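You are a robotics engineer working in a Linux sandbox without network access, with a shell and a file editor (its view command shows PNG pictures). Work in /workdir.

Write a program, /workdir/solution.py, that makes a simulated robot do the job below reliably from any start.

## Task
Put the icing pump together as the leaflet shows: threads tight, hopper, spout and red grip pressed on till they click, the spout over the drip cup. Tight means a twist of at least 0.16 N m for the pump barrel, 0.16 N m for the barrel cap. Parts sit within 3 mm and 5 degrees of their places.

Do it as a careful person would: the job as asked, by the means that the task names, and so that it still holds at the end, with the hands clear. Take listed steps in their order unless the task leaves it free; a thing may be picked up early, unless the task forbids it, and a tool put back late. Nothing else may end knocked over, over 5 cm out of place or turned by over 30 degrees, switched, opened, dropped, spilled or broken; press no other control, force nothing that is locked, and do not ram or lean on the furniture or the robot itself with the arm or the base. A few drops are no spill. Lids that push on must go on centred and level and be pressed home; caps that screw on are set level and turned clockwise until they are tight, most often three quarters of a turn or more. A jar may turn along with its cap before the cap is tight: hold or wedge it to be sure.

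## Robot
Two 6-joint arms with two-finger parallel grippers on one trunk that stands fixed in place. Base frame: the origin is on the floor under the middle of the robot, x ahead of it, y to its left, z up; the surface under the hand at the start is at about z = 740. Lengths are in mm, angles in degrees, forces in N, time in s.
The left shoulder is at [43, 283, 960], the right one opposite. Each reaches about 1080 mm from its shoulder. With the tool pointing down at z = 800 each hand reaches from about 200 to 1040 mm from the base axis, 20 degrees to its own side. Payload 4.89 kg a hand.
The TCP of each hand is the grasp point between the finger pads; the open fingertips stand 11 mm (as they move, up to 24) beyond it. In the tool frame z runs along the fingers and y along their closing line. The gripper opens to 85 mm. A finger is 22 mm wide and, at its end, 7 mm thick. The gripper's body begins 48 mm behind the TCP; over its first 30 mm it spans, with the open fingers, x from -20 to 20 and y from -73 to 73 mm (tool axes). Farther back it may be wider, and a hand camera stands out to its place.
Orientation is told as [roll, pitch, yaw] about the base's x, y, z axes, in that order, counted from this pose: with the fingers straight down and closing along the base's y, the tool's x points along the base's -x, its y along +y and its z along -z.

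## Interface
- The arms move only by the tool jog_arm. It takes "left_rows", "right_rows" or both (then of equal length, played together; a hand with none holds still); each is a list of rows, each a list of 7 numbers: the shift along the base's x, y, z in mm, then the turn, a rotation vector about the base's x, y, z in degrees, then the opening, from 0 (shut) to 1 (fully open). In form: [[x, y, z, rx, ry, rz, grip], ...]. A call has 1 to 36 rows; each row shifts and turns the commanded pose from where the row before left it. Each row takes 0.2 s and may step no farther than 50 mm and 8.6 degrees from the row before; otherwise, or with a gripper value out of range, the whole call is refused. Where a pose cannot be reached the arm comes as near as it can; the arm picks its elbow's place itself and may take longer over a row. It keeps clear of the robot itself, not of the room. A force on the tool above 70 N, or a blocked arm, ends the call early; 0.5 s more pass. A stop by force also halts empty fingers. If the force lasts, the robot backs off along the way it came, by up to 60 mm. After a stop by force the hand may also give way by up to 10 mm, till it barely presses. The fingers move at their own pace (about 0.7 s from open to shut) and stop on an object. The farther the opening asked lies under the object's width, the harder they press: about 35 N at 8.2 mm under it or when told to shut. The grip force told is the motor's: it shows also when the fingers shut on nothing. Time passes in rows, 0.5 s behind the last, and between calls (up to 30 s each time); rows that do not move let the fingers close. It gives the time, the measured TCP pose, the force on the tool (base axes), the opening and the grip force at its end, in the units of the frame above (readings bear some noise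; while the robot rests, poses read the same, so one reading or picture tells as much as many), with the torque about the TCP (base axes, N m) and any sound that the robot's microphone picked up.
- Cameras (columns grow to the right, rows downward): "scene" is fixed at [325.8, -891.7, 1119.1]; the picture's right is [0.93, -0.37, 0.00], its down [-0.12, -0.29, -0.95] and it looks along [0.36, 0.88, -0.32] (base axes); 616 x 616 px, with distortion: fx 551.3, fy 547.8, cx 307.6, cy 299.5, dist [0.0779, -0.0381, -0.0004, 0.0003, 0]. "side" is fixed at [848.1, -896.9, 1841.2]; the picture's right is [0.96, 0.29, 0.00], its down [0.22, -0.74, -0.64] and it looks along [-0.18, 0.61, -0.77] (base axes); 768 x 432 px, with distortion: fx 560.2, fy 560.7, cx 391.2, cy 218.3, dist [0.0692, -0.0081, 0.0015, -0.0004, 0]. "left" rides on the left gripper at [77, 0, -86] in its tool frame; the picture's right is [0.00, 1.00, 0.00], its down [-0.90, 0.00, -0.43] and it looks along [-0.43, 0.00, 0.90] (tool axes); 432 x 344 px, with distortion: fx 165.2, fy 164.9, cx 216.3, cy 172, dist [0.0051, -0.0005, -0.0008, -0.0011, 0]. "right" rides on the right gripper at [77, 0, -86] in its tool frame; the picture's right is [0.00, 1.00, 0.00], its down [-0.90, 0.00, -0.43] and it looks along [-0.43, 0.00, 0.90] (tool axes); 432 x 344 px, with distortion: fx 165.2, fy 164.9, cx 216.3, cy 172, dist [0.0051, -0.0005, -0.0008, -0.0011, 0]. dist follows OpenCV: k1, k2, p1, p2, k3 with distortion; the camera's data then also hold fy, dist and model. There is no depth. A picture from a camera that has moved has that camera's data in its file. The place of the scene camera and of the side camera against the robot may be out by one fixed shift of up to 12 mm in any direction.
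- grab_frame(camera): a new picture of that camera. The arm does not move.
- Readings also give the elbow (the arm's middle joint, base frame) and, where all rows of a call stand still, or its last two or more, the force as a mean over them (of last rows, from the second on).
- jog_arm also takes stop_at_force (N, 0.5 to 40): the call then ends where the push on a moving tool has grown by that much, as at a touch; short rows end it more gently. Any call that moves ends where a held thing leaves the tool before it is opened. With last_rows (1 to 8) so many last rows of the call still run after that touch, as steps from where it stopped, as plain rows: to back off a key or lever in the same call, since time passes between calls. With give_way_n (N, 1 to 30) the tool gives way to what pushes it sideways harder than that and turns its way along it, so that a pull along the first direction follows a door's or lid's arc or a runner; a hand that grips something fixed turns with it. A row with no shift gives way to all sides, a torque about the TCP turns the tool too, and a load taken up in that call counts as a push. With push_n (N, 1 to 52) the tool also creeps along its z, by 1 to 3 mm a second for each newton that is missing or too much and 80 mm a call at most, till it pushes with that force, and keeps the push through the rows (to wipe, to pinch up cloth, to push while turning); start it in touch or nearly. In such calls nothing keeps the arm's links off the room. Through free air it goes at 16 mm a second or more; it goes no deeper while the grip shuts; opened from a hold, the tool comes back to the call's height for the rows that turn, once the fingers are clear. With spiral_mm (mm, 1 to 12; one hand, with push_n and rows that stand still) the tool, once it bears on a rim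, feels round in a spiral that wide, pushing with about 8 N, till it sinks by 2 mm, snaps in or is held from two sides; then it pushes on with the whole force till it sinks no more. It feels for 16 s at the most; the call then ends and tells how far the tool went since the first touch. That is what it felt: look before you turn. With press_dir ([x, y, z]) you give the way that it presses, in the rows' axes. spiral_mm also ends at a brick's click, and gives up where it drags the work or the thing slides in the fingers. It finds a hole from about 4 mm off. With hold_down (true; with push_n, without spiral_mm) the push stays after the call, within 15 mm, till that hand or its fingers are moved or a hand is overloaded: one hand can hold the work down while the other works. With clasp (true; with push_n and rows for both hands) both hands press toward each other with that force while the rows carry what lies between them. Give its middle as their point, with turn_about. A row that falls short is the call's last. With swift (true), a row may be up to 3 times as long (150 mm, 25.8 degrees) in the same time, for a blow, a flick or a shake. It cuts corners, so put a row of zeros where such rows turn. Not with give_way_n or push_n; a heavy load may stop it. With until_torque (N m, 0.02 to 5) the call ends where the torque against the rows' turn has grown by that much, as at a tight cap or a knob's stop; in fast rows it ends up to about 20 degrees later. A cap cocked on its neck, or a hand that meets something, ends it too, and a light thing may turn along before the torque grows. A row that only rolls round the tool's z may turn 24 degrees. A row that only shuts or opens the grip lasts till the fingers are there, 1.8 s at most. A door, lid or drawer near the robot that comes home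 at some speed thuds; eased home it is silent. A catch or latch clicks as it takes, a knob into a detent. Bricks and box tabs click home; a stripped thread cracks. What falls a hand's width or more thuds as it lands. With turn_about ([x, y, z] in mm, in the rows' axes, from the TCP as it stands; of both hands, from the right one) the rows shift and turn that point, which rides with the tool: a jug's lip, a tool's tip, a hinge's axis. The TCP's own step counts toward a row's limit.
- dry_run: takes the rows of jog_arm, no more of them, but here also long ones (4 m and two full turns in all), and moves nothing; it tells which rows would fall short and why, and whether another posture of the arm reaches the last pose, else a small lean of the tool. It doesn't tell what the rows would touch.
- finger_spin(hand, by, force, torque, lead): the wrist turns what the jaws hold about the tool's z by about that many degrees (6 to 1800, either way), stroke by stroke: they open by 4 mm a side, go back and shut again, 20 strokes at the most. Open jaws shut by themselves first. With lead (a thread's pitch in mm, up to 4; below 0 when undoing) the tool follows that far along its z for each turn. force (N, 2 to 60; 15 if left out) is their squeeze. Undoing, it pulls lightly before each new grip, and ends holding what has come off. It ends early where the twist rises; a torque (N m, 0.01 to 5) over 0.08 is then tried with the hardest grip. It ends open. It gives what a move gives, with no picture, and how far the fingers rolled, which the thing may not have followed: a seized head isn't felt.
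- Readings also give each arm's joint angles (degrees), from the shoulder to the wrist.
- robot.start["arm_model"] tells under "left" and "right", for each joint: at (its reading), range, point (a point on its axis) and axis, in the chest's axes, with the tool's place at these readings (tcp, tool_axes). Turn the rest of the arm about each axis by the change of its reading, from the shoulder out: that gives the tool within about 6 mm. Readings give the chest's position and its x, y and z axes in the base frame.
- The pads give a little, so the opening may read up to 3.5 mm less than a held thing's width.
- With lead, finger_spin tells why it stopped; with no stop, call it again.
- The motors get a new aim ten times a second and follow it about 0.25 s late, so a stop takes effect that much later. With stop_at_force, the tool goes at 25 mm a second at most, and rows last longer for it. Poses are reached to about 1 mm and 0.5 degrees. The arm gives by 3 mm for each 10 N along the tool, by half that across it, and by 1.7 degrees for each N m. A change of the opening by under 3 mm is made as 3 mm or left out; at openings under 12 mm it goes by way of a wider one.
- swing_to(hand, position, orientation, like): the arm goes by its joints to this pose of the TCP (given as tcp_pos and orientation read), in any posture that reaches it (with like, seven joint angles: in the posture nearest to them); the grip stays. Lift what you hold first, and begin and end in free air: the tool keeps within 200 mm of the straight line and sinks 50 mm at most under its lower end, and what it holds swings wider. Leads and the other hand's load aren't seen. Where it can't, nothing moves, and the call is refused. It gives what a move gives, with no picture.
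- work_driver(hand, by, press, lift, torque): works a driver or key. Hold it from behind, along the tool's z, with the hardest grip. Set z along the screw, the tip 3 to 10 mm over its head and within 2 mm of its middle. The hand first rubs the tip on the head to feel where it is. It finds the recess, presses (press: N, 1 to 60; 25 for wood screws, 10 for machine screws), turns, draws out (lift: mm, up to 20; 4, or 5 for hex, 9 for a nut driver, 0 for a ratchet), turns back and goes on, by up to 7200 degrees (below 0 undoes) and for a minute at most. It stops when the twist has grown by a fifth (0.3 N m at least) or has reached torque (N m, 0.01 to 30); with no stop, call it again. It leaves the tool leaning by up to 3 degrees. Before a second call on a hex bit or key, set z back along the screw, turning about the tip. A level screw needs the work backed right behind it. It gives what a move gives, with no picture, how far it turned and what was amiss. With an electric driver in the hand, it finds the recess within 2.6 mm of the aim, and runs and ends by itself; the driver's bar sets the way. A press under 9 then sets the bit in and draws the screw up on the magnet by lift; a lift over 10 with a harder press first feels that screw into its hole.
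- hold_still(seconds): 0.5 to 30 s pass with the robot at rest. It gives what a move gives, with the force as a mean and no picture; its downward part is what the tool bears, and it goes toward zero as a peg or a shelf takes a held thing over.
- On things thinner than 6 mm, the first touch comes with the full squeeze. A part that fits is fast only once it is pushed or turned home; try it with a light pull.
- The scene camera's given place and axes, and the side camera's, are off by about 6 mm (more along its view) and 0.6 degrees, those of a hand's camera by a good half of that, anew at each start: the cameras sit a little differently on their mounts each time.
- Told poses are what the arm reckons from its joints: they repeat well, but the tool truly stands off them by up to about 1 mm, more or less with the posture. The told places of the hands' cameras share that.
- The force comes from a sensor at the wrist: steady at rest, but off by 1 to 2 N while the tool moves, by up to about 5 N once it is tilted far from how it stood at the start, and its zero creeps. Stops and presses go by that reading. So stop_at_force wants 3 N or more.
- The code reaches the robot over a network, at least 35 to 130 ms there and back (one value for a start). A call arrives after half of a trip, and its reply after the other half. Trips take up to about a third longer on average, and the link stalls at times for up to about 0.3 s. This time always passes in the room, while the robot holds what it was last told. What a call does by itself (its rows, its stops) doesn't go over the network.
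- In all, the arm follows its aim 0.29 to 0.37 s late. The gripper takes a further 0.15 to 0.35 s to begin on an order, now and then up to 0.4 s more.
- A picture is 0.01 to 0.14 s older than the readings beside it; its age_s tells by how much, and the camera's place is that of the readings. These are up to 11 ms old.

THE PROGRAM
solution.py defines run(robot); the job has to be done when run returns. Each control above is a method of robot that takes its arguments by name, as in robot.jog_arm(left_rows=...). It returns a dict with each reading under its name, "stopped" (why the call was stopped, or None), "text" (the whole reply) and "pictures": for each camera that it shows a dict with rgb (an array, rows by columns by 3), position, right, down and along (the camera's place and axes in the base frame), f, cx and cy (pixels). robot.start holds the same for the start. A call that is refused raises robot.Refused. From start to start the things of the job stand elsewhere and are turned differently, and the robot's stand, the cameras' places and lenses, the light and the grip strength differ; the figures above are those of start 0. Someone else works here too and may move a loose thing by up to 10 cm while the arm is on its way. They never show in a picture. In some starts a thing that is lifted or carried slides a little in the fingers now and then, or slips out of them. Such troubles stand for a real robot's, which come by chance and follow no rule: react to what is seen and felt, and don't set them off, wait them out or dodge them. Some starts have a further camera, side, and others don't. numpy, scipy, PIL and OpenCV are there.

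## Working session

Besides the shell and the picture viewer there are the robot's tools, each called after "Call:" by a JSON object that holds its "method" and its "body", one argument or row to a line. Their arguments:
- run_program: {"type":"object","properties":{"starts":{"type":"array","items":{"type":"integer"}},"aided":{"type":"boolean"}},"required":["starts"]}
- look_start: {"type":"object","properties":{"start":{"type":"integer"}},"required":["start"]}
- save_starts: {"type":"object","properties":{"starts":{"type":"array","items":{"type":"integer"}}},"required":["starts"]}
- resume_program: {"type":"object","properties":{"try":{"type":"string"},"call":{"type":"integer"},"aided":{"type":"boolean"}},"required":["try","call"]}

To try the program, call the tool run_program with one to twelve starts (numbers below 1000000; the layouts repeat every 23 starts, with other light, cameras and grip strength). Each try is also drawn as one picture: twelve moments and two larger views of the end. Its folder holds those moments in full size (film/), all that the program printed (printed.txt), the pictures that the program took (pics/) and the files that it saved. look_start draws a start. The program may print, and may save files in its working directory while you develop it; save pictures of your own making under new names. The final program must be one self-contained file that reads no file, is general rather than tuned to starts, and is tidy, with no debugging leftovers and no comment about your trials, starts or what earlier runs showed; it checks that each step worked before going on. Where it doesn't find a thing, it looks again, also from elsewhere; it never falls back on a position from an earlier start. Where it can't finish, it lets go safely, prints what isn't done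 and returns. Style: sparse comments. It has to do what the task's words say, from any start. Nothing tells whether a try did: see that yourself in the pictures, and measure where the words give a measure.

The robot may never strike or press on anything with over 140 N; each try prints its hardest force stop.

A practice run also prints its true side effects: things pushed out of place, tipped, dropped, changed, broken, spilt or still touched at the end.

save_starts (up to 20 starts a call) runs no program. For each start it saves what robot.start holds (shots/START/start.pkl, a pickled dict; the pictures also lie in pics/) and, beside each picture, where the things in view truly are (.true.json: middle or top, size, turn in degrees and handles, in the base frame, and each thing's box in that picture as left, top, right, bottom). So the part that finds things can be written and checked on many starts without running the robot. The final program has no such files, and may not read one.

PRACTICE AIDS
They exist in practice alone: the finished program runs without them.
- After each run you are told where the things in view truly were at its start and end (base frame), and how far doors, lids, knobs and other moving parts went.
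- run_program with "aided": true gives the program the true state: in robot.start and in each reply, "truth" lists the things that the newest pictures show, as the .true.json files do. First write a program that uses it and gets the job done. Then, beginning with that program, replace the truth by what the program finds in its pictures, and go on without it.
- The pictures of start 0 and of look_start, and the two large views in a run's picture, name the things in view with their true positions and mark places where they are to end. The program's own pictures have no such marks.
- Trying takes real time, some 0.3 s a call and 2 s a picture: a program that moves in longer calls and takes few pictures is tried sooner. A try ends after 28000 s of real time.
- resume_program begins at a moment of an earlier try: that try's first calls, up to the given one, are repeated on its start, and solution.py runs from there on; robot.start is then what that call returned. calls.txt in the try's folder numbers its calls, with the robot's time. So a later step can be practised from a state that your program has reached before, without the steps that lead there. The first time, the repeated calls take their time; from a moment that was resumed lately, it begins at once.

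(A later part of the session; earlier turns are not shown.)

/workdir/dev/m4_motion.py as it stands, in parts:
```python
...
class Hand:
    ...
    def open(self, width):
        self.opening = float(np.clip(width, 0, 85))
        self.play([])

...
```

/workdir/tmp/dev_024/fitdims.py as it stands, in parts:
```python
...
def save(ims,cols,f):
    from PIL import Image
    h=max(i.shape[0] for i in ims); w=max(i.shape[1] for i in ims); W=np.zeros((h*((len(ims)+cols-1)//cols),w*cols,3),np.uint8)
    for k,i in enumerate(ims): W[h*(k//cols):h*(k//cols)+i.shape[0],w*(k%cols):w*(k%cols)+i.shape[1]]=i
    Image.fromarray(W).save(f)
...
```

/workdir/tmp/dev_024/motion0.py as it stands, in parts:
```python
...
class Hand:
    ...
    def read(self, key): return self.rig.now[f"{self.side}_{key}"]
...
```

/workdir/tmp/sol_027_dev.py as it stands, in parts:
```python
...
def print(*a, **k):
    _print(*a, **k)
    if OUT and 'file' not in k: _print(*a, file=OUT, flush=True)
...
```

Call:
{"method": "save_starts", "body": {
  "starts": [540,541,542,543,544,545,546,547,548,549,550,551,552,553,554,555,556,557,558,559]
}}

```text
shots/540: start.pkl, pics/000_scene.true.json, pics/000_right.true.json, pics/000_left.true.json, pics/000_side.true.json
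shots/541: start.pkl, pics/000_scene.true.json, pics/000_right.true.json, pics/000_left.true.json, pics/000_side.true.json
shots/542: start.pkl, pics/000_scene.true.json, pics/000_right.true.json, pics/000_left.true.json, pics/000_side.true.json
shots/543: start.pkl, pics/000_scene.true.json, pics/000_right.true.json, pics/000_left.true.json, pics/000_side.true.json
shots/544: start.pkl, pics/000_scene.true.json, pics/000_right.true.json, pics/000_left.true.json, pics/000_side.true.json
shots/545: start.pkl, pics/000_scene.true.json, pics/000_right.true.json, pics/000_left.true.json, pics/000_side.true.json
shots/546: start.pkl, pics/000_scene.true.json, pics/000_right.true.json, pics/000_left.true.json, pics/000_side.true.json
shots/547: start.pkl, pics/000_scene.true.json, pics/000_right.true.json, pics/000_left.true.json, pics/000_side.true.json
shots/548: start.pkl, pics/000_scene.true.json, pics/000_right.true.json, pics/000_left.true.json, pics/000_side.true.json
shots/549: start.pkl, pics/000_scene.true.json, pics/000_right.true.json, pics/000_left.true.json, pics/000_side.true.json
shots/550: start.pkl, pics/000_scene.true.json, pics/000_right.true.json, pics/000_left.true.json, pics/000_side.true.json
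shots/551: start.pkl, pics/000_scene.true.json, pics/000_right.true.json, pics/000_left.true.json, pics/000_side.true.json
shots/552: start.pkl, pics/000_scene.true.json, pics/000_right.true.json, pics/000_left.true.json, pics/000_side.true.json
shots/553: start.pkl, pics/000_scene.true.json, pics/000_right.true.json, pics/000_left.true.json, pics/000_side.true.json
shots/554: start.pkl, pics/000_scene.true.json, pics/000_right.true.json, pics/000_left.true.json, pics/000_side.true.json
shots/555: start.pkl, pics/000_scene.true.json, pics/000_right.true.json, pics/000_left.true.json, pics/000_side.true.json
shots/556: start.pkl, pics/000_scene.true.json, pics/000_right.true.json, pics/000_left.true.json, pics/000_side.true.json
shots/557: start.pkl, pics/000_scene.true.json, pics/000_right.true.json, pics/000_left.true.json, pics/000_side.true.json
shots/558: start.pkl, pics/000_scene.true.json, pics/000_right.true.json, pics/000_left.true.json, pics/000_side.true.json
shots/559: start.pkl, pics/000_scene.true.json, pics/000_right.true.json, pics/000_left.true.json, pics/000_side.true.json
```

Call:
{"method": "save_starts", "body": {
  "starts": [560,561,562,563,564,565,566,567,568,569,570,571,572,573,574,575,576,577,578,579]
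}}

```text
shots/560: start.pkl, pics/000_scene.true.json, pics/000_right.true.json, pics/000_left.true.json, pics/000_side.true.json
shots/561: start.pkl, pics/000_scene.true.json, pics/000_right.true.json, pics/000_left.true.json, pics/000_side.true.json
shots/562: start.pkl, pics/000_scene.true.json, pics/000_right.true.json, pics/000_left.true.json, pics/000_side.true.json
shots/563: start.pkl, pics/000_scene.true.json, pics/000_right.true.json, pics/000_left.true.json, pics/000_side.true.json
shots/564: start.pkl, pics/000_scene.true.json, pics/000_right.true.json, pics/000_left.true.json, pics/000_side.true.json
shots/565: start.pkl, pics/000_scene.true.json, pics/000_right.true.json, pics/000_left.true.json, pics/000_side.true.json
shots/566: start.pkl, pics/000_scene.true.json, pics/000_right.true.json, pics/000_left.true.json, pics/000_side.true.json
shots/567: start.pkl, pics/000_scene.true.json, pics/000_right.true.json, pics/000_left.true.json, pics/000_side.true.json
shots/568: start.pkl, pics/000_scene.true.json, pics/000_right.true.json, pics/000_left.true.json, pics/000_side.true.json
shots/569: start.pkl, pics/000_scene.true.json, pics/000_right.true.json, pics/000_left.true.json, pics/000_side.true.json
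shots/570: start.pkl, pics/000_scene.true.json, pics/000_right.true.json, pics/000_left.true.json, pics/000_side.true.json
shots/571: start.pkl, pics/000_scene.true.json, pics/000_right.true.json, pics/000_left.true.json, pics/000_side.true.json
shots/572: start.pkl, pics/000_scene.true.json, pics/000_right.true.json, pics/000_left.true.json, pics/000_side.true.json
shots/573: start.pkl, pics/000_scene.true.json, pics/000_right.true.json, pics/000_left.true.json, pics/000_side.true.json
shots/574: start.pkl, pics/000_scene.true.json, pics/000_right.true.json, pics/000_left.true.json, pics/000_side.true.json
shots/575: start.pkl, pics/000_scene.true.json, pics/000_right.true.json, pics/000_left.true.json, pics/000_side.true.json
shots/576: start.pkl, pics/000_scene.true.json, pics/000_right.true.json, pics/000_left.true.json, pics/000_side.true.json
shots/577: start.pkl, pics/000_scene.true.json, pics/000_right.true.json, pics/000_left.true.json, pics/000_side.true.json
shots/578: start.pkl, pics/000_scene.true.json, pics/000_right.true.json, pics/000_left.true.json, pics/000_side.true.json
shots/579: start.pkl, pics/000_scene.true.json, pics/000_right.true.json, pics/000_left.true.json, pics/000_side.true.json
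```

Call:
{"method": "save_starts", "body": {
  "starts": [580,581,582,583,584,585,586,587,588,589,590,591,592,593,594,595,596,597,598,599]
}}

```text
shots/580: start.pkl, pics/000_scene.true.json, pics/000_right.true.json, pics/000_left.true.json, pics/000_side.true.json
shots/581: start.pkl, pics/000_scene.true.json, pics/000_right.true.json, pics/000_left.true.json, pics/000_side.true.json
shots/582: start.pkl, pics/000_scene.true.json, pics/000_right.true.json, pics/000_left.true.json, pics/000_side.true.json
shots/583: start.pkl, pics/000_scene.true.json, pics/000_right.true.json, pics/000_left.true.json, pics/000_side.true.json
shots/584: start.pkl, pics/000_scene.true.json, pics/000_right.true.json, pics/000_left.true.json, pics/000_side.true.json
shots/585: start.pkl, pics/000_scene.true.json, pics/000_right.true.json, pics/000_left.true.json, pics/000_side.true.json
shots/586: start.pkl, pics/000_scene.true.json, pics/000_right.true.json, pics/000_left.true.json, pics/000_side.true.json
shots/587: start.pkl, pics/000_scene.true.json, pics/000_right.true.json, pics/000_left.true.json, pics/000_side.true.json
shots/588: start.pkl, pics/000_scene.true.json, pics/000_right.true.json, pics/000_left.true.json, pics/000_side.true.json
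shots/589: start.pkl, pics/000_scene.true.json, pics/000_right.true.json, pics/000_left.true.json, pics/000_side.true.json
shots/590: start.pkl, pics/000_scene.true.json, pics/000_right.true.json, pics/000_left.true.json, pics/000_side.true.json
shots/591: start.pkl, pics/000_scene.true.json, pics/000_right.true.json, pics/000_left.true.json, pics/000_side.true.json
shots/592: start.pkl, pics/000_scene.true.json, pics/000_right.true.json, pics/000_left.true.json, pics/000_side.true.json
shots/593: start.pkl, pics/000_scene.true.json, pics/000_right.true.json, pics/000_left.true.json, pics/000_side.true.json
shots/594: start.pkl, pics/000_scene.true.json, pics/000_right.true.json, pics/000_left.true.json, pics/000_side.true.json
shots/595: start.pkl, pics/000_scene.true.json, pics/000_right.true.json, pics/000_left.true.json, pics/000_side.true.json
shots/596: start.pkl, pics/000_scene.true.json, pics/000_right.true.json, pics/000_left.true.json, pics/000_side.true.json
shots/597: start.pkl, pics/000_scene.true.json, pics/000_right.true.json, pics/000_left.true.json, pics/000_side.true.json
shots/598: start.pkl, pics/000_scene.true.json, pics/000_right.true.json, pics/000_left.true.json, pics/000_side.true.json
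shots/599: start.pkl, pics/000_scene.true.json, pics/000_right.true.json, pics/000_left.true.json, pics/000_side.true.json
```

```bash
cd /workdir && cat > dev/t_light2.py <<'E'
import glob,os,numpy as np,cv2,re
from PIL import Image
rows=[]
fs=glob.glob('/workdir/shots/*/pics/000_right.png')+glob.glob('/workdir/shots/*/pics/000_left.png')+glob.glob('/workdir/runs/02[478]*/pics/000_[lr]*.png')
for f in fs:
    i=np.array(Image.open(f).convert('RGB'))
    px=cv2.blur(i,(3,3))[:190:2,::2].reshape(-1,3)/255; v=px.max(1); sat=np.ptp(px,axis=1)/np.maximum(v,1e-3)
    g=px[(sat<0.3)&(v>0.2)]
    gr=cv2.cvtColor(i,cv2.COLOR_RGB2GRAY).astype('f4')
    hp=gr-cv2.GaussianBlur(gr,(0,0),1.5); noise=np.median(abs(hp[300:340,170:260]))
    g1=np.hypot(cv2.Sobel(gr,5,1,0),cv2.Sobel(gr,5,0,1)); b=cv2.GaussianBlur(gr,(0,0),1.5); g2=np.hypot(cv2.Sobel(b,5,1,0),cv2.Sobel(b,5,0,1))
    sharp=np.percentile(g1,99)/np.percentile(g2,99)
    c=np.median(g/g.mean(1,keepdims=True),0)
    rows.append((np.percentile(v,75),f.split('/')[3],f[-9:-4],(v>0.98).mean(),c[0]-c[2],c[1],noise,sharp,f))
print(len(rows))
for k,nm in ((0,'p75'),(3,'sat'),(4,'warm'),(5,'green'),(6,'noise'),(7,'sharp')):
    rows.sort(key=lambda r:r[k]); print(nm,np.percentile([r[k] for r in rows],[0,1,3,10,50,90,97,99,100]).round(2))
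    print('   low',[(r[1],r[2],round(float(r[k]),2)) for r in rows[:6]]); print('   high',[(r[1],r[2],round(float(r[k]),2)) for r in rows[-6:]])
sel=[]
for k,ends in ((0,(0,1,2)),(3,(-1,-2,-3)),(4,(0,-1)),(6,(-1,-2)),(7,(0,1))):
    rows.sort(key=lambda r:r[k]); sel+=[rows[e][-1] for e in ends]
W=Image.new('RGB',(432*3,344*4))
for i,f in enumerate(sel): W.paste(Image.open(f),(432*(i%3),344*(i//3)))
W.save('/workdir/tmp/m.png'); print(sel)
E
python dev/t_light2.py
```

```text
334
p75 [0.48 0.68 0.72 0.74 0.84 0.93 0.99 1.   1.  ]
   low [('028_start418', 'right', 0.48), ('577', 'right', 0.64), ('506', 'right', 0.67), ('027_start278', 'right', 0.67), ('508', '_left', 0.68), ('551', 'right', 0.7)]
   high [('520', '_left', 1.0), ('502', '_left', 1.0), ('024_start231', 'right', 1.0), ('028_start420', '_left', 1.0), ('027_start279', '_left', 1.0), ('2', '_left', 1.0)]
sat [0.   0.   0.   0.   0.04 0.17 0.28 0.36 0.53]
   low [('028_start418', 'right', 0.0), ('577', 'right', 0.0), ('506', 'right', 0.0), ('027_start278', 'right', 0.0), ('508', '_left', 0.0), ('558', '_left', 0.0)]
   high [('028_start420', '_left', 0.34), ('520', '_left', 0.34), ('024_start231', 'right', 0.37), ('511', 'right', 0.42), ('027_start279', '_left', 0.43), ('2', '_left', 0.53)]
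warm [-0.07 -0.04 -0.01  0.01  0.06  0.13  0.17  0.19  0.27]
   low [('14', '_left', -0.07), ('566', '_left', -0.06), ('024_start249', 'right', -0.05), ('552', '_left', -0.04), ('574', 'right', -0.04), ('69', '_left', -0.04)]
   high [('027_start298', '_left', 0.19), ('21', 'right', 0.19), ('586', 'right', 0.19), ('537', '_left', 0.2), ('028_start421', '_left', 0.22), ('544', '_left', 0.27)]
green [0.98 0.99 0.99 0.99 1.   1.01 1.02 1.02 1.07]
   low [('18', '_left', 0.98), ('561', 'right', 0.98), ('586', 'right', 0.99), ('537', '_left', 0.99), ('527', '_left', 0.99), ('581', 'right', 0.99)]
   high [('91', '_left', 1.02), ('505', '_left', 1.02), ('569', 'right', 1.02), ('574', 'right', 1.02), ('523', 'right', 1.03), ('544', '_left', 1.07)]
noise [0.36 0.39 0.41 0.47 0.81 1.34 1.47 1.75 3.29]
   low [('024_start239', 'right', 0.36), ('574', 'right', 0.37), ('510', '_left', 0.38), ('027_start278', '_left', 0.39), ('556', '_left', 0.4), ('573', 'right', 0.4)]
   high [('540', '_left', 1.65), ('578', 'right', 1.71), ('13', 'right', 1.77), ('537', '_left', 1.86), ('573', '_left', 2.64), ('13', '_left', 3.29)]
sharp [1.42 1.45 1.47 1.53 1.74 1.96 2.03 2.08 2.11]
   low [('594', 'right', 1.42), ('562', '_left', 1.44), ('024_start249', '_left', 1.45), ('1001', '_left', 1.45), ('024_start246', '_left', 1.46), ('027_start294', '_left', 1.46)]
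   high [('63', 'right', 2.07), ('22', '_left', 2.08), ('5', '_left', 2.08), ('598', '_left', 2.09), ('556', 'right', 2.11), ('510', 'right', 2.11)]
['/workdir/runs/028_start418/pics/000_right.png', '/workdir/shots/577/pics/000_right.png', '/workdir/shots/506/pics/000_right.png', '/workdir/shots/2/pics/000_left.png', '/workdir/runs/027_start279/pics/000_left.png', '/workdir/shots/511/pics/000_right.png', '/workdir/shots/14/pics/000_left.png', '/workdir/shots/544/pics/000_left.png', '/workdir/shots/13/pics/000_left.png', '/workdir/shots/573/pics/000_left.png', '/workdir/shots/594/pics/000_right.png', '/workdir/shots/562/pics/000_left.png']
```

View /workdir/tmp/m.png

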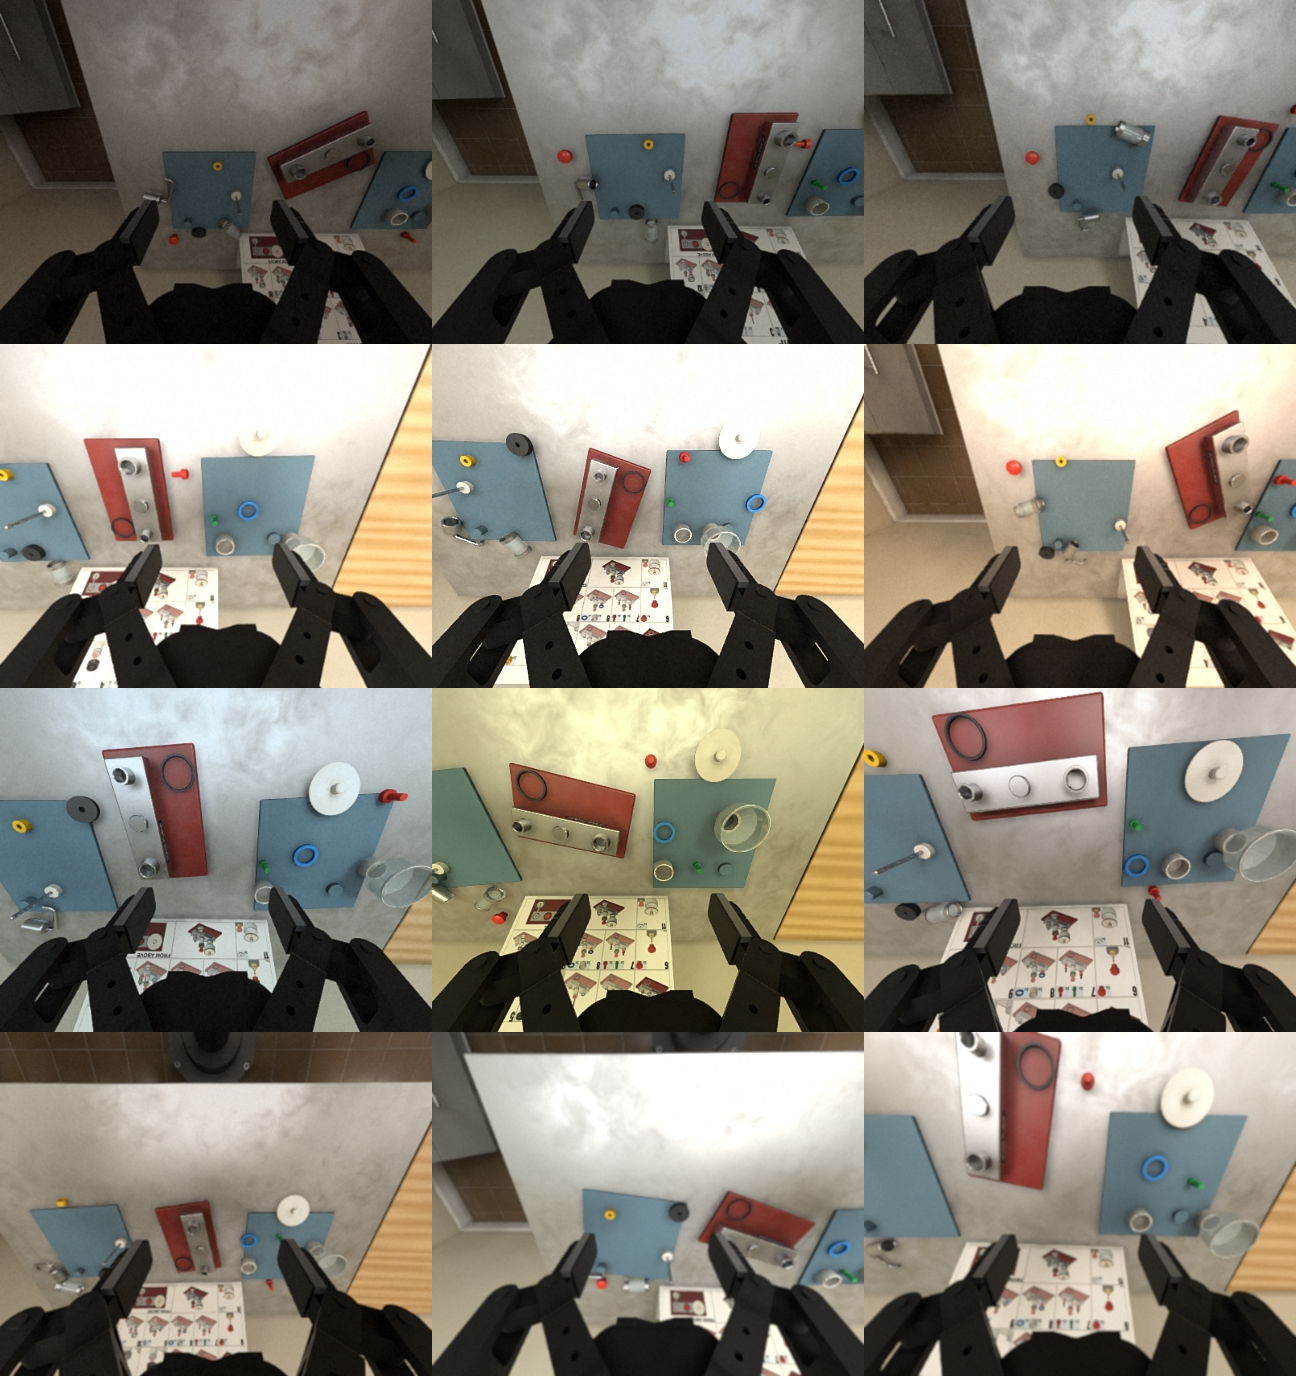

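```bash
cd /workdir
mkdir -p tmp/dev_028 && cp dev/m[1-5]_*.py tmp/dev_028/
cat > dev/t_bal.py <<'E'
import glob,os,numpy as np,cv2,re
from PIL import Image
def old(px):
    px = px[(px.max(1) > 0.55) & (px.max(1) < 0.95) & (np.ptp(px, axis=1) < 0.25 * px.max(1))]
    return np.median(px / px.mean(1, keepdims=True), 0) if len(px)>500 else np.ones(3)
def new(px):
    px = px[px.max(1) > 0.5 * np.percentile(px.max(1), 70)]
    white=np.ones(3)
    for spread in (0.45, 0.25, 0.2):
        grey = px[np.ptp(px / white, axis=1) < spread * (px / white).max(1)]
        level = np.median(grey.max(1))
        clean = grey[(grey.max(1) > 0.85 * min(level, 0.7)) & (grey.max(1) < min(0.95,1.45*level))]
        white = np.median(clean / clean.mean(1, keepdims=True), 0)
    return white, np.median((grey/white).mean(1))
out=[]
for r in sorted(glob.glob('/workdir/runs/02[478]*')):
    for side in ('right','left'):
        fs=[f for f in sorted(glob.glob(f'{r}/pics/*_{side}.png')) if not os.path.basename(f).startswith('000')][:8]
        px=np.vstack([np.array(Image.open(f).convert('RGB'))[:190:3,::3].reshape(-1,3)/255 for f in fs])
        o=old(px); n,l=new(px); s=''
        for g in ([.55]*3,[1.35]*3,[1.08,1.05,.8],[.9,1,1.12]):
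            q=np.round(np.clip(px*g,0,1)*255)/255; n2,l2=new(q); e=n*g/np.mean(n*g); s+=' | %.3f %.3f l %.2f'%(abs(old(q)-e).max(),abs(n2-e).max(),l2/l/np.mean(g))
        out.append((l,'%-13s %-5s old %s new-old %s level %.2f'%(os.path.basename(r),side,o.round(2),(n-o).round(3),l)+s))
for l,s in sorted(out)[:4]+sorted(out)[4:-4:4]+sorted(out)[-4:]: print(s)
print(np.median([o[0] for o in out]))
E
python dev/t_bal.py; grep -h " sits " runs/02[47]*/dbg.txt | awk '{print}' | sed 's/.* sits //' | python -c "
import sys,re,collections
d=collections.defaultdict(list)
for l in sys.stdin:
    m=re.match(r'(.*?) \[.*(True|False) (\S+) \[.*\] (\S+) (\S+)$',l.strip())
    d[m[1],m[2]].append((float(m[3]),float(m[4]),float(m[5])))
for k,v in sorted(d.items()): print(k,len(v),'support',sorted(a[0] for a in v)[:8],'off',sorted(a[1] for a in v)[-3:],'lean',sorted(a[2] for a in v)[-3:])
"
```

```text
028_start418  right old [1.03 1.   0.97] new-old [ 0.023  0.002 -0.023] level 0.38 | 0.055 0.001 l 1.00 | 0.006 0.001 l 1.00 | 0.229 0.001 l 1.01 | 0.022 0.001 l 1.00
027_start293  left  old [1.02 1.   0.98] new-old [ 0.005  0.001 -0.006] level 0.57 | 0.028 0.002 l 1.00 | 0.023 0.032 l 1.00 | 0.038 0.001 l 1.00 | 0.005 0.001 l 1.00
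024_start230  left  old [1.03 1.   0.97] new-old [ 0.006  0.002 -0.007] level 0.58 | 0.038 0.001 l 1.00 | 0.025 0.032 l 1.00 | 0.214 0.001 l 1.00 | 0.007 0.002 l 1.00
024_start235  left  old [1.04 1.   0.96] new-old [ 0.005  0.    -0.006] level 0.58 | 0.047 0.001 l 1.00 | 0.020 0.025 l 1.00 | 0.223 0.002 l 1.00 | 0.008 0.002 l 1.00
027_start287  left  old [1.03 1.   0.98] new-old [ 0.004  0.001 -0.005] level 0.58 | 0.032 0.003 l 1.00 | 0.027 0.035 l 1.01 | 0.207 0.001 l 1.00 | 0.005 0.001 l 1.00
028_start421  left  old [1.11 0.99 0.9 ] new-old [ 0.011  0.002 -0.012] level 0.60 | 0.122 0.005 l 1.00 | 0.013 0.033 l 0.93 | 0.284 0.014 l 1.01 | 0.009 0.002 l 0.99
027_start279  right old [1.02 1.01 0.97] new-old [ 0.002 -0.001 -0.002] level 0.63 | 0.028 0.001 l 1.00 | 0.021 0.037 l 1.00 | 0.145 0.003 l 1.00 | 0.002 0.002 l 1.01
028_start417  left  old [1.02 1.01 0.97] new-old [ 0.    -0.001  0.   ] level 0.64 | 0.030 0.000 l 1.00 | 0.021 0.037 l 1.00 | 0.154 0.004 l 1.00 | 0.004 0.001 l 1.00
027_start283  left  old [1.02 1.   0.98] new-old [-0.001 -0.002  0.002] level 0.65 | 0.019 0.001 l 1.00 | 0.021 0.031 l 1.01 | 0.063 0.011 l 1.00 | 0.017 0.003 l 1.00
028_start420  right old [1.03 1.   0.97] new-old [-0.002 -0.001  0.002] level 0.66 | 0.028 0.002 l 1.00 | 0.038 0.051 l 1.00 | 0.141 0.011 l 1.00 | 0.007 0.002 l 1.01
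027_start280  left  old [1.05 1.   0.95] new-old [-0.002 -0.002  0.002] level 0.67 | 0.046 0.003 l 1.00 | 0.026 0.035 l 1.00 | 0.150 0.010 l 1.01 | 0.004 0.001 l 1.00
027_start294  right old [1.07 0.99 0.95] new-old [-0.001 -0.001  0.002] level 0.67 | 0.065 0.007 l 1.01 | 0.023 0.050 l 0.99 | 0.150 0.014 l 1.00 | 0.001 0.005 l 1.01
027_start287  right old [1.01 1.   0.99] new-old [-0.001 -0.001  0.001] level 0.69 | 0.008 0.002 l 1.00 | 0.022 0.035 l 1.00 | 0.136 0.006 l 1.00 | 0.009 0.004 l 1.00
024_start249  right old [0.98 1.   1.03] new-old [-0.002 -0.001  0.003] level 0.70 | 0.031 0.001 l 1.00 | 0.043 0.042 l 1.00 | 0.002 0.003 l 0.99 | 0.022 0.006 l 1.01
028_start415  right old [1. 1. 1.] new-old [-0.    -0.     0.002] level 0.71 | 0.002 0.001 l 1.00 | 0.032 0.040 l 1.00 | 0.007 0.002 l 1.00 | 0.005 0.003 l 1.01
024_start240  right old [1.03 1.01 0.97] new-old [ 0.004 -0.004 -0.004] level 0.73 | 0.035 0.018 l 1.00 | 0.022 0.045 l 0.99 | 0.162 0.017 l 1.00 | 0.022 0.008 l 1.02
027_start297  right old [1.03 1.01 0.97] new-old [ 0.001 -0.001 -0.001] level 0.76 | 0.034 0.006 l 1.00 | 0.021 0.044 l 0.97 | 0.149 0.008 l 1.01 | 0.008 0.003 l 1.00
028_start420  left  old [1.05 1.01 0.94] new-old [ 0.001 -0.002 -0.001] level 0.76 | 0.057 0.018 l 1.00 | 0.015 0.028 l 0.96 | 0.161 0.011 l 1.01 | 0.010 0.001 l 1.00
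024_start231  right old [1.04 1.02 0.95] new-old [ 0.011 -0.005 -0.013] level 0.84 | 0.061 0.025 l 1.00 | 0.149 0.033 l 0.88 | 0.165 0.016 l 1.01 | 0.017 0.009 l 1.00
027_start279  left  old [1.06 1.02 0.93] new-old [ 0.012 -0.004 -0.015] level 0.88 | 0.088 0.053 l 1.00 | 0.174 0.189 l 0.85 | 0.184 0.005 l 0.89 | 0.002 0.001 l 1.00
0.6643619180670599
('barrel', 'True') 1 support [0.09] off [3.66] lean [2.13]
('collar', 'False') 20 support [0.42, 0.45, 0.49, 0.51, 0.51, 0.52, 0.53, 0.54] off [1.85, 2.12, 2.39] lean [0.53, 0.59, 0.66]
('cup', 'False') 20 support [0.55, 0.56, 0.57, 0.6, 0.62, 0.62, 0.65, 0.65] off [1.8, 1.81, 2.02] lean [1.09, 1.17, 1.22]
('inlet valve', 'False') 20 support [0.26, 0.27, 0.29, 0.3, 0.31, 0.31, 0.32, 0.32] off [2.49, 3.76, 6.73] lean [0.41, 0.48, 0.53]
('inlet valve', 'True') 2 support [0.35, 0.37] off [0.42, 1.07] lean [1.42, 1.81]
('lid', 'False') 20 support [0.27, 0.35, 0.35, 0.36, 0.39, 0.44, 0.46, 0.47] off [1.66, 1.7, 2.72] lean [1.27, 1.33, 1.61]
('lid', 'True') 1 support [0.47] off [1.16] lean [2.32]
('outlet valve', 'False') 20 support [0.16, 0.17, 0.19, 0.19, 0.23, 0.26, 0.29, 0.31] off [1.03, 1.16, 1.27] lean [0.29, 0.31, 0.46]
('outlet valve', 'True') 2 support [0.26, 0.3] off [1.68, 1.7] lean [2.28, 2.93]
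('piston', 'False') 20 support [0.17, 0.21, 0.22, 0.22, 0.25, 0.25, 0.27, 0.28] off [1.62, 2.13, 2.37] lean [0.87, 0.91, 1.06]
('piston', 'True') 1 support [0.42] off [0.25] lean [0.89]
('ring', 'False') 20 support [0.45, 0.46, 0.48, 0.53, 0.53, 0.56, 0.57, 0.58] off [1.67, 1.8, 1.96] lean [0.77, 1.08, 1.21]
```

```bash
cd /workdir && python - <<'E'
s=open('dev/t_bal.py').read()
s=s.replace("white=np.ones(3)\n","white=np.array([1.06,1,0.94])\n").replace("(0.45, 0.25, 0.2)","(0.27, 0.2, 0.15)")
s=s.replace("clean = grey[(grey.max(1) > 0.85 * min(level, 0.7)) & (grey.max(1) < min(0.95,1.45*level))]","clean = grey[(grey.max(1) > 0.8 * level) & (grey.max(1) < min(0.97,1.45*level))]")
s=s.replace("[.9,1,1.12])","[.9,1,1.12],[1.3,1.22,1.05])")
open('dev/t_bal.py','w').write(s)
E
python dev/t_bal.py
```

```text
028_start418  right old [1.03 1.   0.97] new-old [ 0.022  0.002 -0.022] level 0.40 | 0.054 0.001 l 1.00 | 0.006 0.001 l 1.00 | 0.229 0.001 l 1.01 | 0.022 0.001 l 1.00 | 0.025 0.001 l 1.00
027_start293  left  old [1.02 1.   0.98] new-old [ 0.006  0.001 -0.008] level 0.58 | 0.030 0.001 l 1.00 | 0.021 0.024 l 0.99 | 0.039 0.001 l 1.00 | 0.007 0.001 l 1.00 | 0.009 0.020 l 0.97
024_start230  left  old [1.03 1.   0.97] new-old [ 0.006  0.002 -0.008] level 0.59 | 0.038 0.001 l 1.00 | 0.024 0.026 l 0.99 | 0.215 0.001 l 1.00 | 0.008 0.001 l 1.00 | 0.009 0.024 l 0.96
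024_start235  left  old [1.04 1.   0.96] new-old [ 0.006  0.    -0.007] level 0.59 | 0.048 0.001 l 1.00 | 0.019 0.021 l 0.99 | 0.223 0.001 l 1.00 | 0.009 0.002 l 1.00 | 0.020 0.019 l 0.96
027_start287  left  old [1.03 1.   0.98] new-old [ 0.007  0.001 -0.008] level 0.59 | 0.035 0.002 l 1.00 | 0.024 0.028 l 1.00 | 0.210 0.001 l 1.00 | 0.008 0.001 l 1.00 | 0.011 0.025 l 0.96
027_start296  right old [1.01 1.   1.  ] new-old [ 0.001  0.    -0.002] level 0.62 | 0.006 0.001 l 1.00 | 0.029 0.011 l 0.99 | 0.012 0.001 l 1.00 | 0.001 0.001 l 1.00 | 0.002 0.009 l 0.97
027_start298  left  old [1.1  1.   0.89] new-old [ 0.009  0.002 -0.012] level 0.64 | 0.117 0.010 l 1.01 | 0.015 0.025 l 0.89 | 0.285 0.007 l 1.08 | 0.012 0.007 l 1.00 | 0.167 0.020 l 0.91
024_start246  left  old [1.02 1.   0.99] new-old [-0.001 -0.     0.   ] level 0.65 | 0.016 0.002 l 1.00 | 0.027 0.028 l 0.99 | 0.040 0.004 l 1.00 | 0.011 0.003 l 1.00 | 0.002 0.030 l 0.92
028_start417  right old [1.04 1.01 0.96] new-old [-0.001 -0.001  0.001] level 0.67 | 0.043 0.003 l 1.00 | 0.023 0.036 l 0.98 | 0.155 0.005 l 0.99 | 0.003 0.001 l 1.00 | 0.155 0.033 l 0.90
024_start239  left  old [1.03 1.01 0.97] new-old [-0.    -0.003  0.001] level 0.68 | 0.032 0.007 l 1.00 | 0.019 0.025 l 0.99 | 0.166 0.015 l 0.99 | 0.016 0.005 l 0.99 | 0.021 0.026 l 0.92
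024_start249  left  old [1.   1.   1.01] new-old [-0.001 -0.     0.001] level 0.68 | 0.010 0.001 l 1.00 | 0.034 0.024 l 1.00 | 0.007 0.003 l 1.00 | 0.017 0.003 l 1.00 | 0.008 0.026 l 0.93
024_start246  right old [1.01 1.   1.  ] new-old [-0.001 -0.001  0.001] level 0.69 | 0.008 0.004 l 1.00 | 0.038 0.031 l 0.97 | 0.014 0.003 l 0.99 | 0.015 0.001 l 1.01 | 0.006 0.034 l 0.88
028_start419  left  old [1.02 1.   0.98] new-old [-0.    -0.002  0.001] level 0.70 | 0.020 0.010 l 1.00 | 0.020 0.027 l 1.00 | 0.142 0.010 l 1.00 | 0.020 0.007 l 1.00 | 0.015 0.024 l 0.90
028_start415  left  old [1.06 1.   0.95] new-old [-0.003 -0.002  0.003] level 0.71 | 0.052 0.008 l 1.01 | 0.014 0.032 l 0.99 | 0.165 0.008 l 0.98 | 0.009 0.003 l 1.00 | 0.162 0.030 l 0.89
024_start245  left  old [1.07 1.   0.93] new-old [ 0.004 -0.002 -0.004] level 0.72 | 0.078 0.021 l 1.01 | 0.019 0.020 l 0.89 | 0.169 0.006 l 0.96 | 0.005 0.001 l 1.00 | 0.171 0.016 l 0.90
024_start240  right old [1.03 1.01 0.97] new-old [-0.003 -0.005  0.004] level 0.75 | 0.028 0.010 l 1.02 | 0.029 0.044 l 0.96 | 0.155 0.010 l 0.99 | 0.030 0.004 l 1.01 | 0.157 0.044 l 0.82
027_start297  right old [1.03 1.01 0.97] new-old [-0.001 -0.002  0.002] level 0.77 | 0.031 0.002 l 1.00 | 0.024 0.041 l 0.96 | 0.146 0.003 l 1.00 | 0.011 0.001 l 1.00 | 0.146 0.035 l 0.83
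024_start245  right old [1.04 0.99 0.97] new-old [-0.004 -0.006  0.005] level 0.77 | 0.035 0.007 l 1.02 | 0.027 0.048 l 0.95 | 0.149 0.019 l 0.96 | 0.036 0.004 l 1.00 | 0.153 0.044 l 0.82
024_start231  right old [1.04 1.02 0.95] new-old [ 0.002 -0.006 -0.002] level 0.85 | 0.050 0.013 l 1.01 | 0.139 0.042 l 0.76 | 0.156 0.013 l 0.92 | 0.029 0.004 l 1.00 | 0.163 0.041 l 0.78
027_start279  left  old [1.06 1.02 0.93] new-old [ 0.008 -0.006 -0.009] level 0.88 | 0.082 0.043 l 1.02 | 0.169 0.013 l 0.79 | 0.180 0.008 l 0.88 | 0.008 0.005 l 1.00 | 0.184 0.016 l 0.82
0.6830727665302356
```

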